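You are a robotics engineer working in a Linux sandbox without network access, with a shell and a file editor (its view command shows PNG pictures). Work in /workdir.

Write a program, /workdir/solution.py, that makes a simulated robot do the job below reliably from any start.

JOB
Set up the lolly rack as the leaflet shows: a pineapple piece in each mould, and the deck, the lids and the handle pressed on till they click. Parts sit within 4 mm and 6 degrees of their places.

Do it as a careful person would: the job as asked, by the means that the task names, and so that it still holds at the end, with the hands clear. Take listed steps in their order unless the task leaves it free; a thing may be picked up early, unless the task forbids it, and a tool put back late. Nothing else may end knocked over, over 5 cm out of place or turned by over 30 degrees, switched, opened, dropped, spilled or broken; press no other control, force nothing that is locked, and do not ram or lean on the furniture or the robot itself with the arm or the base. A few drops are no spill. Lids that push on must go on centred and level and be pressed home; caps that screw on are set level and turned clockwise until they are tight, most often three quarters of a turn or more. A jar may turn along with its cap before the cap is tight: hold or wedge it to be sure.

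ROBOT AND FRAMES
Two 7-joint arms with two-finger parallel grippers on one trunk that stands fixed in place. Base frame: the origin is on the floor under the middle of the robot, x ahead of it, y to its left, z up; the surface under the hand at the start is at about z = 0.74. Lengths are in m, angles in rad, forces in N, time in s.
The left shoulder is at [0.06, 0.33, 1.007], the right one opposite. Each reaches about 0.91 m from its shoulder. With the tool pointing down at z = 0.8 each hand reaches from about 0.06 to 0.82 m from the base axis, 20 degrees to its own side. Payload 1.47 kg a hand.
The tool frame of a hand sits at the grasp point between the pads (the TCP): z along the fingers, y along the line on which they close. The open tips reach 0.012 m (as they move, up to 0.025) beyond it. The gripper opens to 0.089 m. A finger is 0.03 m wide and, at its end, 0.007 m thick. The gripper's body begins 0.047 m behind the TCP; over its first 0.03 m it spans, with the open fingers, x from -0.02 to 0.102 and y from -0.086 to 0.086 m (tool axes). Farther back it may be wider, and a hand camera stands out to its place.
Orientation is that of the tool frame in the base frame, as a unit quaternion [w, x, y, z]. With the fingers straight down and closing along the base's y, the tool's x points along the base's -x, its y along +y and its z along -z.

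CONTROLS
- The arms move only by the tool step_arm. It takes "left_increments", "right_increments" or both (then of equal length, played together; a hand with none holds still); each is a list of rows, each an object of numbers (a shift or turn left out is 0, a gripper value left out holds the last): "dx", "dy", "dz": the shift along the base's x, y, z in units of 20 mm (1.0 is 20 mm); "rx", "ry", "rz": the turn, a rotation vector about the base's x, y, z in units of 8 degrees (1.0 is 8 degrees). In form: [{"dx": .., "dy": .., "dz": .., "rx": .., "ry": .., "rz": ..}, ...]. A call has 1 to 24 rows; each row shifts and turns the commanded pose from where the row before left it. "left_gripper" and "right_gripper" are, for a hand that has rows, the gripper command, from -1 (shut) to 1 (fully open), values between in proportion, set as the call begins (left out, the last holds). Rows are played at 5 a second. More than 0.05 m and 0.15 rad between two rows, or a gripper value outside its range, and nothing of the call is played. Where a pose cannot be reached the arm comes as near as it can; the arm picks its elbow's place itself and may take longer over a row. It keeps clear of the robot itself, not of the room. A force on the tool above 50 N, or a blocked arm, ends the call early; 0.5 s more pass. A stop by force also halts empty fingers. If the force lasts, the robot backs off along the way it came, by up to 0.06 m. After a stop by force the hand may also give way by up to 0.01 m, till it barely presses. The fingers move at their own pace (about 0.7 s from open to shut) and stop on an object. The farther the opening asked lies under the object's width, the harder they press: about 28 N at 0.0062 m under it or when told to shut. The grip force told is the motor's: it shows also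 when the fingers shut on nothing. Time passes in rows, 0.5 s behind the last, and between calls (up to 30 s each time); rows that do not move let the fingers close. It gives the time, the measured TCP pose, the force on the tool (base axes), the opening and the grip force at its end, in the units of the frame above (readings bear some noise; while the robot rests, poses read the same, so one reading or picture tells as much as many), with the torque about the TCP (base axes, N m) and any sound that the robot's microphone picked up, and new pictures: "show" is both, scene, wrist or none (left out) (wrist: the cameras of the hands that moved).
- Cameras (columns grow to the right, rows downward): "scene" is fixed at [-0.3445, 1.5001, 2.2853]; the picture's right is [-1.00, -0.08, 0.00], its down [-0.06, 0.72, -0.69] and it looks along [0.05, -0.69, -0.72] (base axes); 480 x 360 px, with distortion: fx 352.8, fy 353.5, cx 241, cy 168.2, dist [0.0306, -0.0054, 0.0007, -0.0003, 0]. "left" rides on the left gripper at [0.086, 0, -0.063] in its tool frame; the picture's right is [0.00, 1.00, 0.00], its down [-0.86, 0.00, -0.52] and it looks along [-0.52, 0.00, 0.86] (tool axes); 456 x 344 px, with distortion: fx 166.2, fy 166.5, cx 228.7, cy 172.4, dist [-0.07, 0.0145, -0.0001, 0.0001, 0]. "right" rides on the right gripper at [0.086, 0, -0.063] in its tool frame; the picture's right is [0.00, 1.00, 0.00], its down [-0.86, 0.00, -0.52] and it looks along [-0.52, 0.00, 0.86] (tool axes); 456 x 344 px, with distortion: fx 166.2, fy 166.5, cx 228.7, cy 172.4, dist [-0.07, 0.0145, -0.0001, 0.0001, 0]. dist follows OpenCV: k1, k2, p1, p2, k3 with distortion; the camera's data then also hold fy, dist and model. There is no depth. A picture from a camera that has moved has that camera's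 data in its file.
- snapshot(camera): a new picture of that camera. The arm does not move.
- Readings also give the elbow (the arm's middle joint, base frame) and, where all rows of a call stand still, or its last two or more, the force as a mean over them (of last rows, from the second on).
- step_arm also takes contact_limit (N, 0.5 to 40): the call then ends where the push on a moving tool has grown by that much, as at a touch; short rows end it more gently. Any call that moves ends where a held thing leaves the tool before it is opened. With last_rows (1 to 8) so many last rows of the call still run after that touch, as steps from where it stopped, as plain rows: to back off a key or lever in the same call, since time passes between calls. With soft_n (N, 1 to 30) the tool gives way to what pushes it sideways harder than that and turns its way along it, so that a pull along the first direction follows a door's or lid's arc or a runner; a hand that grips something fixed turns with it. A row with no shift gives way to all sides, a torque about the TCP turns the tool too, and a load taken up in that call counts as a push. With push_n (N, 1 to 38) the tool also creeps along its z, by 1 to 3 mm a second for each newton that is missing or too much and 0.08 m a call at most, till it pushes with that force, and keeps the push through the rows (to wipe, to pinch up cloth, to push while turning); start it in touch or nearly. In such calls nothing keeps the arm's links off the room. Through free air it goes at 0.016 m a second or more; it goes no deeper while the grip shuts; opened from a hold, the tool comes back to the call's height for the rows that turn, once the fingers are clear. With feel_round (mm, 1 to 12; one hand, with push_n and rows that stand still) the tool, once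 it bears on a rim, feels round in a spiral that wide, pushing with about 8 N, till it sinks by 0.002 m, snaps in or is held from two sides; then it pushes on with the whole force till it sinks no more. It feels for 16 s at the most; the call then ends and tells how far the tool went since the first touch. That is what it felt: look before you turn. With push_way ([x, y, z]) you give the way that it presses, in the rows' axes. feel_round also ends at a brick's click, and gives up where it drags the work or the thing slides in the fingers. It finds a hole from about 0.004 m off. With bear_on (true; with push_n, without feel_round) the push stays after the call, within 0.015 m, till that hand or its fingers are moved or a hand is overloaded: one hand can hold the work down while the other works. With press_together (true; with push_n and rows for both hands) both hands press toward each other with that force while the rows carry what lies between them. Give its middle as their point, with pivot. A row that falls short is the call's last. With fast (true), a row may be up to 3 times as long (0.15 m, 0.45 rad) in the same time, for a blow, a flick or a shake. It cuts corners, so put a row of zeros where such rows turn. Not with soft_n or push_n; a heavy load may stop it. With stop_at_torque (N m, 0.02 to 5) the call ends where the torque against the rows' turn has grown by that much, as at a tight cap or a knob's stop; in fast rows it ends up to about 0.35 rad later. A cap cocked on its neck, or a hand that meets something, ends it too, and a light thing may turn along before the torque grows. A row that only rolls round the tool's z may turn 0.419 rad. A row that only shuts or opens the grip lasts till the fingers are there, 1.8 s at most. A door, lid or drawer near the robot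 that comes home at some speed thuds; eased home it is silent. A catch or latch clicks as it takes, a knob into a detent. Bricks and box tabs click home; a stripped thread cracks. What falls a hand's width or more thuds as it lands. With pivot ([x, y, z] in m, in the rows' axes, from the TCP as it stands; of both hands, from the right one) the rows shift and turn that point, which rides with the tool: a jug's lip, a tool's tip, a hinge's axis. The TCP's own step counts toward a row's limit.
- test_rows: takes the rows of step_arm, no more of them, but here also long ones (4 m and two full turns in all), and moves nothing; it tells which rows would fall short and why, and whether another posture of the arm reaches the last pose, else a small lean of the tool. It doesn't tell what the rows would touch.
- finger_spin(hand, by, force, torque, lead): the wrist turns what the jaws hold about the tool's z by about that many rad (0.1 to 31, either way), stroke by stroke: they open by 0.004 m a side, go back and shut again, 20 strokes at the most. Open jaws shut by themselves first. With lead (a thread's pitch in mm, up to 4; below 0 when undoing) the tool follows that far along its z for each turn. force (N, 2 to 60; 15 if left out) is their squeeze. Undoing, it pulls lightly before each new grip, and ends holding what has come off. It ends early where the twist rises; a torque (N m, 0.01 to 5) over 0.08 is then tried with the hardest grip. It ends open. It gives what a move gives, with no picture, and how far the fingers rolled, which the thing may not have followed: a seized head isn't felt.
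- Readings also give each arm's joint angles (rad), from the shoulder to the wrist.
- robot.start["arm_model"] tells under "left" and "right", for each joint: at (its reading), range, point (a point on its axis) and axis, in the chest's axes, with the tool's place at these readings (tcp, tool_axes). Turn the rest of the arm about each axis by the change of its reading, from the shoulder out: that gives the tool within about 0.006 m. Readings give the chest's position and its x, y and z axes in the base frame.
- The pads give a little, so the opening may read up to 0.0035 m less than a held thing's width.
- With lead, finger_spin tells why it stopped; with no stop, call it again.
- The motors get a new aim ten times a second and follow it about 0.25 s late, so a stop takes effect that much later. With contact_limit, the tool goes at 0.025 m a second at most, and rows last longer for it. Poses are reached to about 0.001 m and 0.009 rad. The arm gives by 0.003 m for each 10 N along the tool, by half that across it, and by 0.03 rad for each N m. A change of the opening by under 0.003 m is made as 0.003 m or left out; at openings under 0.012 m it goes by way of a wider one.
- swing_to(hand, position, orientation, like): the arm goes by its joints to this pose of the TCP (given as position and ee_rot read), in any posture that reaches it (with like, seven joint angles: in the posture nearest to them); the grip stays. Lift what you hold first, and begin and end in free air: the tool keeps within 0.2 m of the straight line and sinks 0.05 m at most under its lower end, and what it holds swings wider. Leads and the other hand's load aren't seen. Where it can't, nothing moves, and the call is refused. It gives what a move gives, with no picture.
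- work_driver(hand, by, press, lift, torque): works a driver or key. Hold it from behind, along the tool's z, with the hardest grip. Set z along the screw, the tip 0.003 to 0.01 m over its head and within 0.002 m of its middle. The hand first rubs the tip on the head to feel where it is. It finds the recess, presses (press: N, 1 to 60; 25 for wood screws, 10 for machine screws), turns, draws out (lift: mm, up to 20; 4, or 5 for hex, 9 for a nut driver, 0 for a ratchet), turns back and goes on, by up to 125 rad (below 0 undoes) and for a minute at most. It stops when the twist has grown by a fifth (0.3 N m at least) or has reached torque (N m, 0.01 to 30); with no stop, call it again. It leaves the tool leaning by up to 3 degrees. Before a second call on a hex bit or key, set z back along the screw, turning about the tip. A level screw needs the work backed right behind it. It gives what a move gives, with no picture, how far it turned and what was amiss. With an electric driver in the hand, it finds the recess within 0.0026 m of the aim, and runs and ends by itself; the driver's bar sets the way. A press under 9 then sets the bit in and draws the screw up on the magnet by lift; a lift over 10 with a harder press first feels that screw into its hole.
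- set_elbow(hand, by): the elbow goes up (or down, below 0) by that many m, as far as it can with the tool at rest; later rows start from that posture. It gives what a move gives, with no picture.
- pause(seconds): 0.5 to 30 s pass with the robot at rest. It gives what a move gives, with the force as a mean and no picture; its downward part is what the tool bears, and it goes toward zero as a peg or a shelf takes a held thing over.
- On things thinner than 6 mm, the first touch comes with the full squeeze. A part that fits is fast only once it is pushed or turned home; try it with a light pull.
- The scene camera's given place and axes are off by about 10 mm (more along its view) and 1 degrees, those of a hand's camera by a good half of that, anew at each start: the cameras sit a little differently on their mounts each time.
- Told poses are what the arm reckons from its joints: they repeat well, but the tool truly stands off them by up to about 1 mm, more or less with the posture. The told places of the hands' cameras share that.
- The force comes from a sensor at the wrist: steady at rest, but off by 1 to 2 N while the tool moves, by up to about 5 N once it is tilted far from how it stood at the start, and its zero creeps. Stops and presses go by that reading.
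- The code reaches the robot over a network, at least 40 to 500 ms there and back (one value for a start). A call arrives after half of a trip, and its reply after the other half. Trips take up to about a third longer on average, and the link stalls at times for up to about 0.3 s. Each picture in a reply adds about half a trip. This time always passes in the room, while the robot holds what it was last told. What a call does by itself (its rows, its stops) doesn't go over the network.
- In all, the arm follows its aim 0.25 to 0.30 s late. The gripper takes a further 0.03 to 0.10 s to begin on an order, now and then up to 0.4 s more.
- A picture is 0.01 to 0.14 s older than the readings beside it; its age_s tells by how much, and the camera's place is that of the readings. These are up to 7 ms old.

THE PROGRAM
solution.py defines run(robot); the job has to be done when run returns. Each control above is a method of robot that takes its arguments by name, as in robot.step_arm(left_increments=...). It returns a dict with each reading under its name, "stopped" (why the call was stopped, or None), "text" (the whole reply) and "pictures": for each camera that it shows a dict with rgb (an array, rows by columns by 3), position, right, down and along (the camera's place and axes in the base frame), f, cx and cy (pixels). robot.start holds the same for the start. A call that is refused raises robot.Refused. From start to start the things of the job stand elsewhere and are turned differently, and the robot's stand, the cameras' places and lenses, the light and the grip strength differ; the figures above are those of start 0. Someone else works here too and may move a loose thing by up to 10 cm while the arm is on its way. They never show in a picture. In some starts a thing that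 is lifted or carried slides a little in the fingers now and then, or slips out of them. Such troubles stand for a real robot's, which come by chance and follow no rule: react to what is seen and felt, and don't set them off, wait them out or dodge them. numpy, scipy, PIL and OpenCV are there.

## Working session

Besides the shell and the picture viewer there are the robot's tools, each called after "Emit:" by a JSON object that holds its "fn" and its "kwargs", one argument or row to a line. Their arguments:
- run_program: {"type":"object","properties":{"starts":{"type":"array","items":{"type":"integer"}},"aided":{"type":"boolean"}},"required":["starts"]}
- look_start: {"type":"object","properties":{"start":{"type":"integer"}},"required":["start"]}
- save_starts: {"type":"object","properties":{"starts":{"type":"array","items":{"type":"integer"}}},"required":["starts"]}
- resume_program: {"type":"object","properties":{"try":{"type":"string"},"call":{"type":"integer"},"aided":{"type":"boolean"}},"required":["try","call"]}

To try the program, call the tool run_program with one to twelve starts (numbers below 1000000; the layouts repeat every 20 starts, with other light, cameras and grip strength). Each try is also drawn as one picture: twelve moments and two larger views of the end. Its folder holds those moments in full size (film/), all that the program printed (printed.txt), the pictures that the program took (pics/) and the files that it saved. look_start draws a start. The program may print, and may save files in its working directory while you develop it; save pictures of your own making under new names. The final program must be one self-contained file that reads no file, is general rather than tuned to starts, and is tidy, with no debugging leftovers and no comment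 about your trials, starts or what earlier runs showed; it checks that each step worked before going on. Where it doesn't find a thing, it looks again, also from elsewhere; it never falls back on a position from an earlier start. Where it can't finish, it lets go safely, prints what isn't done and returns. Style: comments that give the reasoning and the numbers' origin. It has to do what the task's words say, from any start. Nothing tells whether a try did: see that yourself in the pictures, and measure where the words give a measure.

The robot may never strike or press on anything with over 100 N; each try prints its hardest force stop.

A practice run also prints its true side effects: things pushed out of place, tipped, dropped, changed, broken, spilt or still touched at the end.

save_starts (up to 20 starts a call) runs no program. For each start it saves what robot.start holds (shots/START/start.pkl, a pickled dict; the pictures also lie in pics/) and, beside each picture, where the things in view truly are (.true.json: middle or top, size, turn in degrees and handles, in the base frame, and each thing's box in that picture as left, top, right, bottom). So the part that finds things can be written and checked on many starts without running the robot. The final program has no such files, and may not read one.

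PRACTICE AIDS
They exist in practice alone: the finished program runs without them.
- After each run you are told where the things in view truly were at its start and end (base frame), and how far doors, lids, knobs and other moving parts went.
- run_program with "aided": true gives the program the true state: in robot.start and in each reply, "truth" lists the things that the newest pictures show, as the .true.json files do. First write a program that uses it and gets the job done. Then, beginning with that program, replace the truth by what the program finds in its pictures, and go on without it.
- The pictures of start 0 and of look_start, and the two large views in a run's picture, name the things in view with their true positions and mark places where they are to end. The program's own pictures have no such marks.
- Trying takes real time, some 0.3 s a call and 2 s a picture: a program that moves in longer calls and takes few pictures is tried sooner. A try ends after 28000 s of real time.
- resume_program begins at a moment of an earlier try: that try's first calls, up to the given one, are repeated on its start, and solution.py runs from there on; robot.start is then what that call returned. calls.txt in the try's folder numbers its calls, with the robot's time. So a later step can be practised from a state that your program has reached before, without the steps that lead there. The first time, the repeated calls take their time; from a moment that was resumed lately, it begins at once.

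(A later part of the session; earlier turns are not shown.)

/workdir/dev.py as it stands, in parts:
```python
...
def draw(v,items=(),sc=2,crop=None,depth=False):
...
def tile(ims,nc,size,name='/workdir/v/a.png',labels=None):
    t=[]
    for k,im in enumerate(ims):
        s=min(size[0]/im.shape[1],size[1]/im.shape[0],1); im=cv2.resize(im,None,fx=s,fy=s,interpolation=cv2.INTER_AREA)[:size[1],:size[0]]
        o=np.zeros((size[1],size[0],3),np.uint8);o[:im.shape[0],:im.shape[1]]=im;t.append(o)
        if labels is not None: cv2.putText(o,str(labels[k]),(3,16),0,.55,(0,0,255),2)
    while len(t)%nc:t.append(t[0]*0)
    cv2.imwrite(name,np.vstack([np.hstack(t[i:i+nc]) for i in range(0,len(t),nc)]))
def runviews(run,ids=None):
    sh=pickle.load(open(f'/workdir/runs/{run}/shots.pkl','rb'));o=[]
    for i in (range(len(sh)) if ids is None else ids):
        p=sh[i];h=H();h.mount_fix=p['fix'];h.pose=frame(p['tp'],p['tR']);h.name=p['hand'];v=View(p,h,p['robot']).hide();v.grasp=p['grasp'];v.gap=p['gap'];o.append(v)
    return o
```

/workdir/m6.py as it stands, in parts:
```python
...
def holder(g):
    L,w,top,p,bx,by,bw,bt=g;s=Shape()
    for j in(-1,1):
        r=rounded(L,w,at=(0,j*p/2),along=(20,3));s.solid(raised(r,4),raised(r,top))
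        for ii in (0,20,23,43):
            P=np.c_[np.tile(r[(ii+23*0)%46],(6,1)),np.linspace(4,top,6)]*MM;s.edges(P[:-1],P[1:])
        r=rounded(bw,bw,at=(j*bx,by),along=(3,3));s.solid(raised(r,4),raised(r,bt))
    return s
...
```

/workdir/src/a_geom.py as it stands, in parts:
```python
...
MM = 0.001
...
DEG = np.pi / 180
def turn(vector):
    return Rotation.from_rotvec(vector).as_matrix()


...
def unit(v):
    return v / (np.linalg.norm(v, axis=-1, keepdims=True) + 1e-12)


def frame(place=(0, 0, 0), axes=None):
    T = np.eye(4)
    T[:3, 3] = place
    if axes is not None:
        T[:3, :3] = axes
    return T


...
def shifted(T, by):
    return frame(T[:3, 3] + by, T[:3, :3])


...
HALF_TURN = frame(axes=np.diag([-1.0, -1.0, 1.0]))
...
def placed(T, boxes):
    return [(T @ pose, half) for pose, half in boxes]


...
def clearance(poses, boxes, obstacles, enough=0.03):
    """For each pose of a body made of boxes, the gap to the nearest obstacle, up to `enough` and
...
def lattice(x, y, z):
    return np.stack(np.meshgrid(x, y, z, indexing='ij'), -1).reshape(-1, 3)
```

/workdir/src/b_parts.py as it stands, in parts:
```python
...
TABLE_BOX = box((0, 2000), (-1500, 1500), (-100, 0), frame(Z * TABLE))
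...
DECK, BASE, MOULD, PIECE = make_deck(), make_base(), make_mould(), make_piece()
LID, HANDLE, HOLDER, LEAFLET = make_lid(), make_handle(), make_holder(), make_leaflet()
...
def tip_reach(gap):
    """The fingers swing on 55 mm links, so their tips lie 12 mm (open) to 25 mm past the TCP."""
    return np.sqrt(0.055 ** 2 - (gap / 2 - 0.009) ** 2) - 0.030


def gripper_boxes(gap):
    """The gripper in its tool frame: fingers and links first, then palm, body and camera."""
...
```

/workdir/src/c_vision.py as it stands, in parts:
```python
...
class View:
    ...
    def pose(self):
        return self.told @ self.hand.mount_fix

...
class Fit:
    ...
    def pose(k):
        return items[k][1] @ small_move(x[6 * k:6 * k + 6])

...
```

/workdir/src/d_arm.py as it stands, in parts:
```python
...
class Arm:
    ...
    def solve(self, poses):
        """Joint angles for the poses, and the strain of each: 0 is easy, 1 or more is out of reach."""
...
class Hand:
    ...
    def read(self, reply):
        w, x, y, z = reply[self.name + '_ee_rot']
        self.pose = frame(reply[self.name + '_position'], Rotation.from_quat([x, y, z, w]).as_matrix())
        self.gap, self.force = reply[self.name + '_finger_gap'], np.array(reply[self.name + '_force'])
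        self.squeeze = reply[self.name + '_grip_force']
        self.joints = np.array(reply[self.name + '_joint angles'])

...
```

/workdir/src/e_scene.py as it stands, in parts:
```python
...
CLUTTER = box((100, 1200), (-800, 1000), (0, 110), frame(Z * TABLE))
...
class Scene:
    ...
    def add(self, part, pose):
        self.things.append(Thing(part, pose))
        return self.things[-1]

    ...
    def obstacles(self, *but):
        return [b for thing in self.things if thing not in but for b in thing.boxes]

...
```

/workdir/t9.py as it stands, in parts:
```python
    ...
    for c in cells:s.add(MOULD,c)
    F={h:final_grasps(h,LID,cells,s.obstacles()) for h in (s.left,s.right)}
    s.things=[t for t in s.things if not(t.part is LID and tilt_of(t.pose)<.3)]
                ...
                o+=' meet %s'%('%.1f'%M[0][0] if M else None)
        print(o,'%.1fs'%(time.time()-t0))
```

View /workdir/v/a.png

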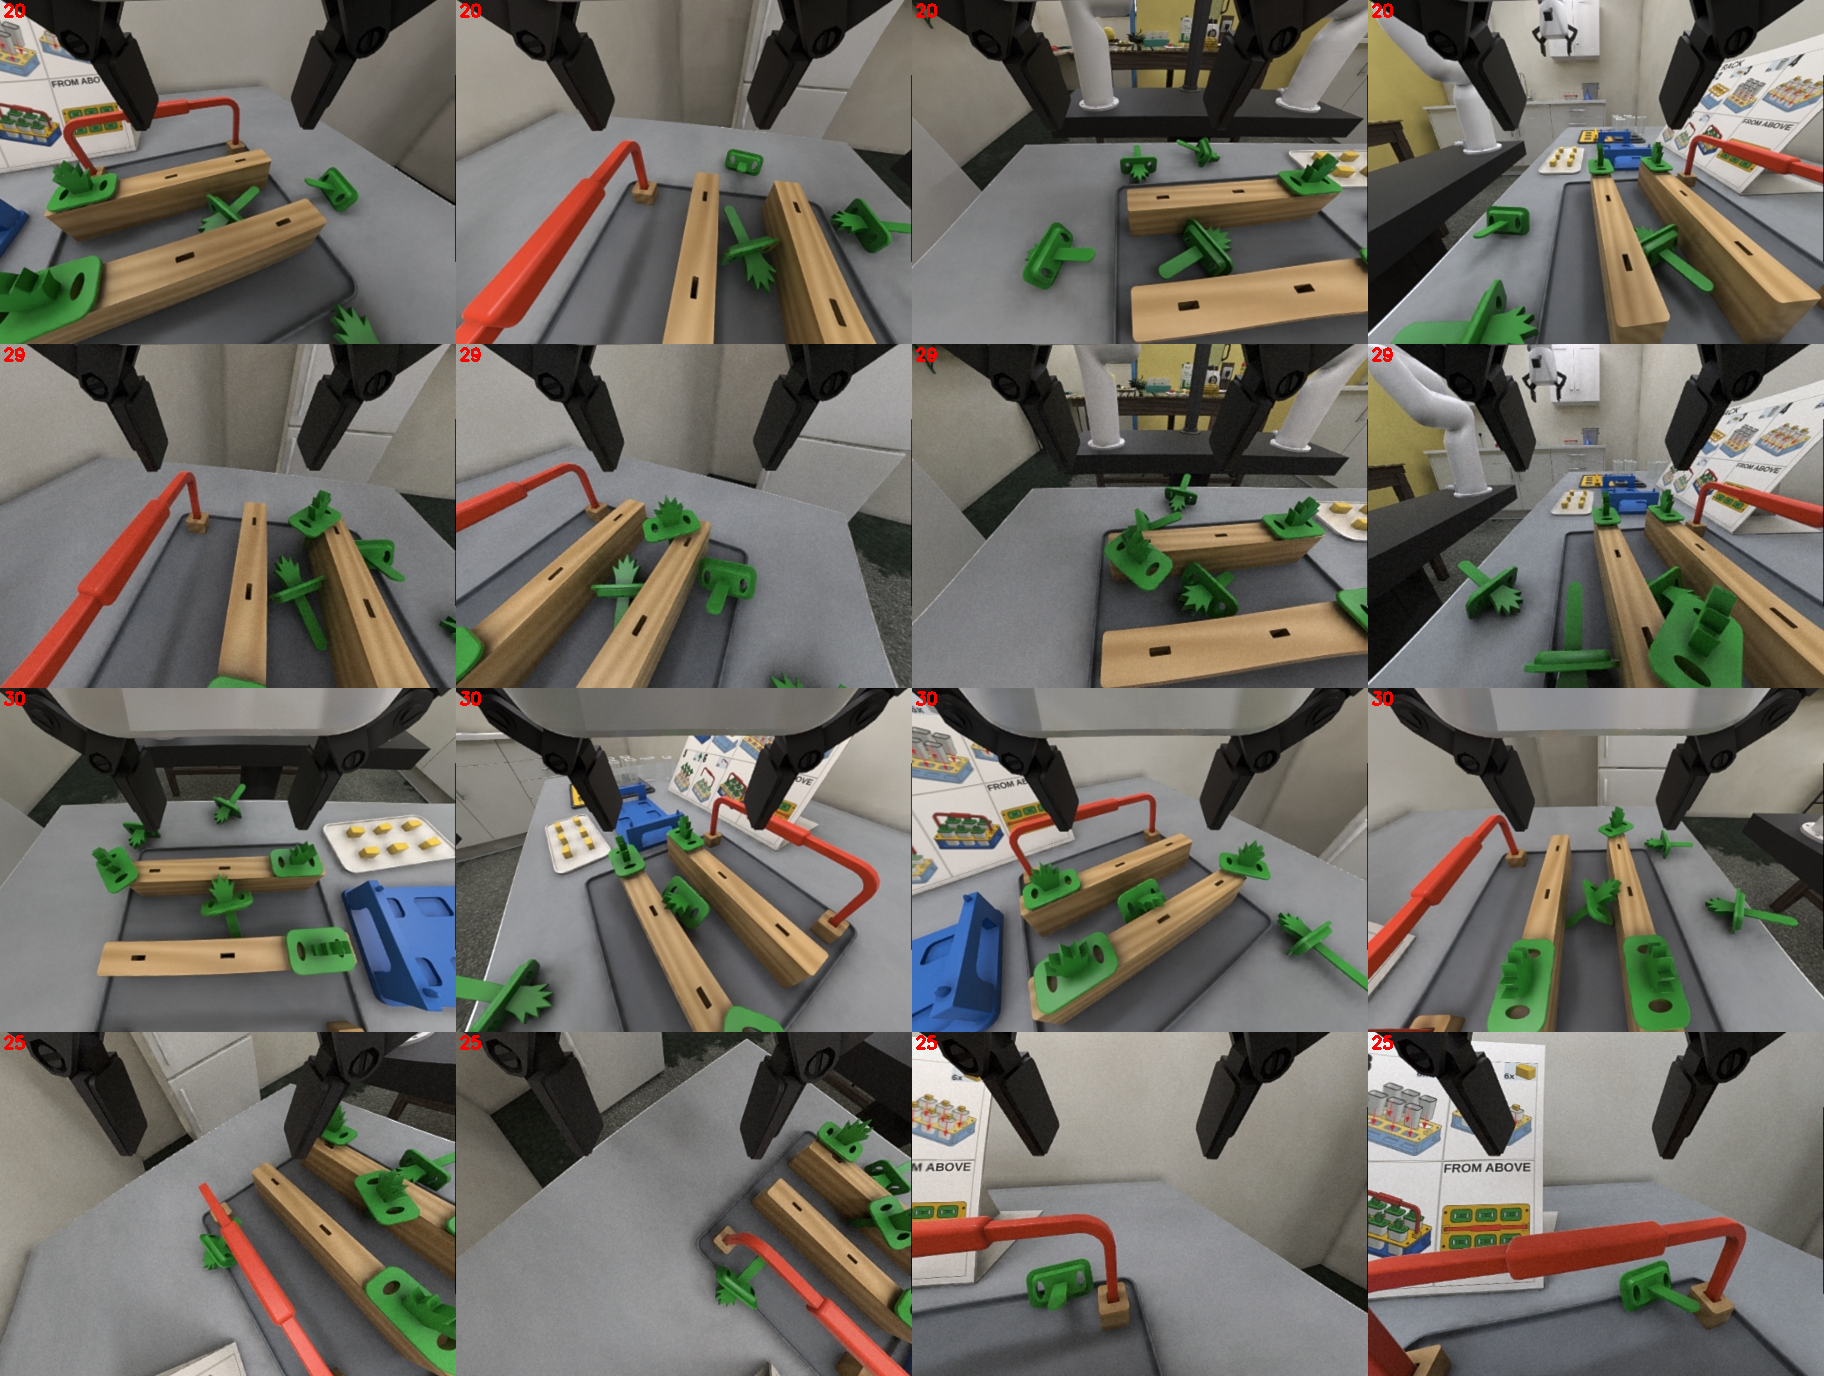

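```bash
cd /workdir && cat > src/f_grasp.py <<'E'


# ------------------------------------------------------------------------------------------------
# Choosing grasps
# ------------------------------------------------------------------------------------------------

HOVER = 0.05        # a hand comes and goes straight along its fingers for this far


def backed(poses, by):
    return poses @ frame(-Z * by)


def lifted(poses, by):
    return frame(Z * by) @ poses


class Grips:
    """Tool poses, in a part's frame, that pinch the same two faces: the fingertips go `depth` past
    each of the points, coming along `way` turned about the closing axis by each of the angles.
    Only `final` grips hold a part so that it can be put in its place. The others are for a part
    that lies badly, so they are also tried off centre, and askew: a loose part then turns square
    to the closing pads, which gives the poses `held`."""

    def __init__(self, part, points, closing, way, angles, width, depth, spare, cost=0.0, final=True, skews=(0,)):
        self.width, self.opening, self.final = width * MM, (width + 2 * spare) * MM, final
        poses, held, costs = [], [], []
        for (rank, point), angle, off, skew, y in product(enumerate(np.atleast_2d(points)), angles,
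                                                          (0,) if final else (0, -7, 7), skews, (closing, -closing)):
            z = turn(closing * angle * DEG) @ way
            x = np.cross(y, z)
            pinch, back = frame((point + off * x) * MM, np.c_[x, y, z]), tip_reach(self.width) - depth * MM
            for twin in [np.eye(4)] if final else [np.eye(4), HALF_TURN]:
                held.append(backed(twin @ pinch, back))
                poses.append(backed(twin @ pinch @ frame(axes=turn(X * skew * DEG)), back))
                costs.append(cost + 0.15 * rank ** 2 + (abs(off) + abs(skew)) / 20 + (angle / (58 if final else 100)) ** 2)
        free = np.min([clearance(backed(np.array(poses), by), gripper_boxes(gap), part.boxes) for gap, by in
                       [(self.opening, 0), (self.opening, 0.02)]] +
                      [clearance(held, gripper_boxes(self.width + 0.003), part.boxes)], 0) > 0.001
        self.poses, self.held, self.costs = (np.array(values)[free] for values in (poses, held, costs))
        part.grips.append(self)


TILTS, STICK = range(-60, 61, 10), [(0, 0, -30), (0, 0, -42)]
Grips(DECK, (0, 0, 21), Y, -Z, (0,), 8, 15.5, 12)
Grips(MOULD, (0, 0, -1), Y, -Z, TILTS, 32, 12, 5)
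Grips(MOULD, (0, 0, -1), X, -Z, TILTS, 54, 12, 6, cost=1.5)
Grips(PIECE, (0, 0, 16), X, -Z, (0,), 24, 11, 7)
Grips(PIECE, (0, 0, 12), X, -Z, (-30, -15, 15, 30), 24, 4, 7, cost=0.5)
Grips(LID, [(0, 0, 15), (0, 0, 22), (0, 0, 28)], Y, -Z, TILTS, 10, 8, 7)
Grips(LID, (0, 0, 1.5), X, Y, range(-80, 81, 10), 58, 9, 6, final=False)
Grips(LID, STICK, X, Y, range(-60, 91, 15), 12, 5, 6, cost=1, final=False)
Grips(LID, STICK, Y, X, range(-90, 61, 15), 2.5, 8, 7, cost=1, final=False)
Grips(LID, (-8, 0, 1.5), Y, X, range(-45, 46, 15), 36, 6, 6, cost=1, final=False)
Grips(LID, [(0, -12, -1.5), (14, -12, -1.5), (-14, -12, -1.5)], Z, Y, (0, -15, 15), 9, 5.5, 5, cost=1.2, final=False, skews=(0, -16, 16))
Grips(LID, (-20, 0, -1.5), Z, X, range(-45, 46, 15), 9, 3, 5, cost=1.2, final=False)
Grips(HANDLE, (0, 0, 95), Y, -Z, TILTS, 15, 9, 10)
# How far each part is lifted straight out of its place, and lowered straight into the rack.
DECK.rise, MOULD.rise, PIECE.rise, LID.rise, HANDLE.rise = 0.04, 0.1, 0.03, 0.065, 0.045


def efforts(hand, poses, grips, obstacles, outs):
    """What it costs a hand to pinch or let go at these poses and to carry the part along each of
    the `outs`; infinite where it cannot. Less than 8 mm of room cost more and more."""
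    def narrowed(room, poses, gap):
        room, free = room.copy(), room > 0.001
        room[free] = np.minimum(room[free], clearance(poses[free], gripper_boxes(gap), obstacles + [TABLE_BOX], 0.008))
        return room

    coming = np.where(poses[:, 2, 2] < -0.3, 0.008, 0)
    for by in (0, 0.012, 0.028, HOVER):
        coming = narrowed(coming, backed(poses, by), grips.opening)
    costs = np.full((len(outs), len(poses)), np.inf)
    for cost, out in zip(costs, outs):
        room = coming
        for share in (0, 0.25, 0.6, 1):
            room = narrowed(room, frame(share * out) @ poses, grips.width)
        free = room > 0.001
        if free.any():
            ends = np.vstack([poses[free], backed(poses[free], HOVER), frame(out) @ poses[free]])
            strain = hand.arm.solve(ends)[1].reshape(3, -1).max(0)
            cost[free] = np.where(strain < 0.97, 1.5 * strain ** 2 + 2 * (1 - room[free] / 0.008) ** 2, np.inf)
    return costs


def ways_out(thing, obstacles):
    """Straight up if nothing lies over the thing; else the slanting ways that are free."""
    def free(out):
        room = clearance([shifted(thing.pose, s * out) for s in np.linspace(0, 1.3, 9)], thing.part.boxes, obstacles)
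        return room.min() > min(room[0], 0.004) - 0.002

    up = Z * thing.part.rise
    slants = (turn(Z * yaw * DEG) @ turn(X * lean * DEG) @ up for lean in (35, 65) for yaw in range(0, 360, 30))
    return [up] if free(up) else [out for out in slants if free(out)]


class Grasp:
    """One of a set of grips for one hand, with what it costs to use it."""

    def __init__(self, hand, grips, k, cost, thing=None, out=None):
        self.hand, self.grips, self.thing, self.out = hand, grips, thing, out
        self.pose, self.held, self.cost = grips.poses[k], grips.held[k], grips.costs[k] + cost


def cheapest(options):
    return sorted((option for option in options if np.isfinite(option.cost)), key=lambda option: option.cost)


def takings(hand, thing, obstacles):
    """The grasps by which a hand can take a thing from where it is."""
    found, outs = [], ways_out(thing, obstacles)
    for grips in thing.part.grips if outs else []:
        costs = efforts(hand, thing.pose @ grips.poses, grips, obstacles, outs)
        found += [Grasp(hand, grips, k, costs[j, k], thing, outs[j]) for k, j in enumerate(costs.argmin(0))]
    return cheapest(found)


def leavings(hand, part, grips, poses, goals, obstacles):
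    """For each of these poses of the tool on a part, the cost of putting the part at each goal."""
    poses = (np.array(goals) @ poses[:, None]).reshape(-1, 4, 4)
    return efforts(hand, poses, grips, obstacles, [Z * part.rise]).reshape(-1, len(goals))


def final_grasps(hand, part, goals, obstacles):
    """The grasps with which a hand can put a part at one of the goals."""
    return cheapest(Grasp(hand, grips, k, cost) for grips in part.grips if grips.final
                    for k, cost in enumerate(leavings(hand, part, grips, grips.poses, goals, obstacles).min(1)))


class Meeting:
    def __init__(self, grasp, pose, cost):
        self.grasp, self.pose, self.cost = grasp, pose, cost


MEETING_TURNS = [(turn(Z * yaw * DEG) @ turn(X * swing * DEG) @ turn(-Y * lean * DEG), (abs(yaw) + abs(swing) + lean) / 150)
                 for yaw in (0, -30, 30) for swing in (0, -20, 20) for lean in (0, 25)]


def meetings(part, giving, takings, over, obstacles):
    """Ways to pass a part on to one of the other hand's grasps. The hands meet in a V, each from its
    own side, low over a point well inside the table, so that what slips does not fall far."""
    taken, given = np.array([grasp.held for grasp in takings]).reshape(-1, 4, 4), giving.held
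    room = np.full(len(taken), 0.015)
    for grips in {grasp.grips for grasp in takings}:
        some = np.array([grasp.grips is grips for grasp in takings])
        for by in (0, 0.02, HOVER):
            coming = clearance(backed(taken[some], by), gripper_boxes(grips.opening), placed(given, gripper_boxes(giving.grips.width)))
            going = clearance(taken[some], gripper_boxes(grips.width), placed(backed(given, by), gripper_boxes(giving.grips.opening)))
            room[some] = np.min([room[some], coming, going], 0)
    first_costs = np.array([grasp.cost for grasp in takings]) + np.where(room > 0.004, 3 * (1 - room / 0.015) ** 2, np.inf)
    places, found = over + lattice((0, -0.07), (0, 0.1, 0.2), (0.19, 0.25)), []
    for rank, j in enumerate(np.argsort(first_costs)[:16]):
        if np.isinf(first_costs[j]) or found and rank >= 4:
            break
        down, across = unit(given[:3, 2] + taken[j, :3, 2] + 1e-3 * given[:3, 0]), given[:3, 2] - taken[j, :3, 2]
        upright = Rotation.align_vectors([Y * takings[j].hand.side, -Z], [unit(across), down])[0].as_matrix()
        poses = np.array([frame(place, axes @ upright) for axes, _ in MEETING_TURNS for place in places])
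        costs = np.add.outer([cost for _, cost in MEETING_TURNS], 4 * np.linalg.norm(places - over, axis=1)).ravel()
        costs += np.where(clearance(poses, part.boxes, obstacles) > 0.025, first_costs[j], np.inf)
        for grasp in (giving, takings[j]):
            strain = grasp.hand.arm.solve(backed(poses @ grasp.held, HOVER / 2))[1]
            free = clearance(poses @ grasp.held, gripper_boxes(grasp.grips.opening), obstacles) > 0.025
            costs += np.where(free & (strain < 0.8), 2 * strain ** 2, np.inf)
        found += [Meeting(takings[j], poses[k], costs[k]) for k in np.argsort(costs)[:3]]
    return cheapest(found)


def passing_grasps(hand, part):
    """Grasps that serve to hold a part while the other hand takes a new one."""
    return [Grasp(hand, grips, k, 0) for grips in part.grips if not grips.final for k in range(len(grips.poses))
            if np.allclose(grips.poses[k], grips.held[k]) and grips.costs[k] < 1.5]
E
sed -i 's/F={h:final_grasps(h,LID,cells,/F={h:final_grasps(h,LID,cells+[c@HALF_TURN for c in cells],/' t9.py
python - <<'E'
s=open('/workdir/t9.py').read()
s=s.replace("        print(o,","""                if not M:
                    M=meetings(LID,g,passing_grasps(h.other,LID),holder.pose[:3,3],s.obstacles(lid)+[CLUTTER])
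                    if M:
                        M2=meetings(LID,M[0].grasp,F[h],holder.pose[:3,3],s.obstacles(lid)+[CLUTTER])
                        o+=' via g%d %.1f %s'%(LID.grips.index(M[0].grasp.grips),M[0].cost,round(M2[0].cost,1) if M2 else None)
        print(o,""").replace("M[0][0]","M[0].cost")
open('/workdir/t9.py','w').write(s)
E
time python t9.py
```

```text
[2, 26, 26, 2, 8, 58, 204, 200, 184, 84, 84, 36, 20]
20 (536.2 -287.9 757.6 y170.8 t111.7) out1 | l 12 g2 c2.2 tilt38 meet 1.1 | r 124 g1 c0.1 tilt1 meet 0.8 0.5s
20 (396.4 -202.6 758.1 y-86.5 t94.0) out1 | l 127 g1 c0.0 tilt3 meet 2.5 | r 80 g1 c0.0 tilt3 meet 2.6 0.5s
20 (359.8 -88.8 757.6 y-4.7 t112.0) out1 | l 121 g1 c0.1 tilt2 meet 1.2 | r 153 g1 c0.1 tilt2 meet 0.8 0.5s
20 (532.8 -138.2 762.2 y28.3 t96.7) out1 | l 6 g5 c1.7 tilt6 meet None via g1 1.2 0.8 | r 3 g5 c1.7 tilt6 meet None via g1 1.2 3.3 1.0s
23 (392.8 -280.1 758.6 y-97.6 t98.7) out1 | l 93 g1 c0.4 tilt11 meet 0.8 | r 72 g1 c0.0 tilt1 meet 0.9 0.5s
23 (378.4 -395.6 758.0 y-107.1 t111.7) out1 | l 15 g1 c1.7 tilt71 meet None via g3 2.0 1.0 | r 55 g1 c0.1 tilt1 meet 0.8 0.8s
23 (671.0 -294.1 762.5 y-82.8 t117.2) out13 | l 0 | r 15 g1 c0.9 tilt7 meet 0.9 1.4s
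25 (718.6 -113.3 760.5 y99.0 t118.3) out12 | l 8 g2 c2.0 tilt46 meet 1.4 | r 6 g2 c1.8 tilt46 meet 1.2 1.2s
25 (442.1 -46.9 757.3 y73.8 t97.8) out1 | l 127 g1 c0.4 tilt2 meet 1.2 | r 134 g1 c0.4 tilt2 meet 0.9 0.5s
29 (583.1 -150.8 761.4 y32.8 t72.0) out1 | l 2 g5 c2.9 tilt23 meet None via g1 2.1 0.8 | r 1 g5 c2.8 tilt23 meet None via g1 2.2 2.5 0.9s
29 (500.3 -210.0 765.3 y-171.9 t118.9) out1 | l 37 g6 c1.4 tilt66 meet 2.0 | r 62 g5 c1.2 tilt31 meet None via g1 1.1 3.3 0.7s
29 (409.5 -143.6 757.7 y65.7 t111.8) out1 | l 131 g1 c0.0 tilt1 meet 1.4 | r 148 g1 c0.0 tilt1 meet 0.8 0.5s
30 (621.3 -141.9 779.4 y102.0 t49.9) out1 | l 0 | r 3 g1 c0.7 tilt8 meet None via g3 2.0 1.2 0.5s
30 (441.1 -140.3 757.8 y52.6 t112.0) out1 | l 79 g1 c0.1 tilt2 meet 1.4 | r 171 g1 c0.1 tilt2 meet 0.8 0.5s
30 (492.3 -283.5 758.2 y-98.2 t95.1) out1 | l 63 g1 c1.0 tilt44 meet 1.5 | r 104 g1 c0.0 tilt5 meet 2.6 0.5s
real	0m16.024s
user	0m15.962s
sys	0m0.060s
```

```bash
cd /workdir && head -12 runs/009_start0/calls.txt | cut -c1-200; tail -3 runs/009_start0/calls.txt | cut -c1-200; ls runs/009_start0; du -sh runs; df -h /workdir | tail -1; grep -n "piece\|gap" runs/009_start0/log.txt | tail -32 | cut -c1-150
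```

```text
1 0.5 s test_rows
2 4.6 s step_arm
3 5.0 s test_rows
4 10.8 s step_arm
5 16.4 s step_arm
6 17.4 s step_arm
7 18.9 s step_arm
8 19.1 s snapshot
9 19.7 s test_rows
10 23.5 s step_arm
11 23.8 s snapshot
12 24.4 s test_rows
269 463.2 s test_rows
270 465.5 s step_arm
271 465.7 s snapshot
calls.txt
film
film.png
log.txt
notes.pkl
pics
printed.txt
shots.pkl
solution.py
528M	runs
/dev/vda        252G  2.0G   80G   3% /
3:[8] gap 0 0.0081 27.7 [-0.2 -0.1  0.2]
23:[15] gap 0 0.0316 27.9 [ 0.  -0.3 -0.3]
30:[18] gap 0 0.0316 27.8 [ 0.  -0.1  0.5]
37:[21] gap 0 0.0316 27.8 [-0.1  0.2  0.2]
44:[24] gap 0 0.0316 28.0 [-0.1 -0.1 -0.1]
51:[27] gap 0 0.0316 27.7 [-0.2 -0.1 -0.2]
58:[30] gap 0 0.0321 27.7 [-0.2 -0.6  0.3]
70:[38] piece (367.6 193.6 743.4 y-82.5 t0.0) 0.38 30
71:[38] piece (366.0 256.9 743.3 y-85.1 t0.0) 0.41 39
72:[38] piece (409.8 140.0 743.5 y-93.3 t0.0) 0.61 43
73:[38] piece (367.6 139.4 743.9 y-97.3 t0.0) 0.53 36
74:[38] piece (409.1 196.2 743.5 y-92.2 t0.0) 0.36 35
75:[38] piece (408.6 256.6 743.9 y-76.9 t0.0) 0.5 42
77:[39] gap 0.025 0.0248 0.1 [ 0.   0.  -0.4]
78:[39] gap 0.022 0.0235 3.7 [ 0.  -0.2 -0.4]
84:[41] gap 0.0265 0.0265 0.0 [ 0.2 -0.3 -0.2]
85:[41] gap 0.0235 0.0243 2.2 [ 0.2 -0.5  0. ]
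91:[43] gap 0.025 0.0251 0.0 [-0.1 -0.1 -0.7]
92:[43] gap 0.022 0.0235 6.2 [-0.1  0.  -0.6]
98:[45] gap 0.0265 0.0259 0.1 [ 0.4 -0.3 -0.1]
99:[45] gap 0.0235 0.024 1.5 [ 0.1 -0.4 -0.1]
100:[45] gap 0.0205 0.0232 10.1 [ 0.3 -0.2  0. ]
106:[47] gap 0.025 0.0243 0.1 [ 0.  -0.3  0. ]
107:[47] gap 0.022 0.0235 4.1 [ 0.2 -0.5  0. ]
113:[49] gap 0 0.0232 28.3 [ 0.2 -0.6 -0.4]
```

```bash
cd /workdir && python - <<'E'
from dev import *
V=runviews('009_start0');n=len(V);print(n)
ims=[draw(v,(),2) for v in V[-3:]]+[draw(v,(),2) for v in V[-18:-15]]
tile([im[130:590,150:760] for im in ims],3,(610,460))
E
```

```text
53
```

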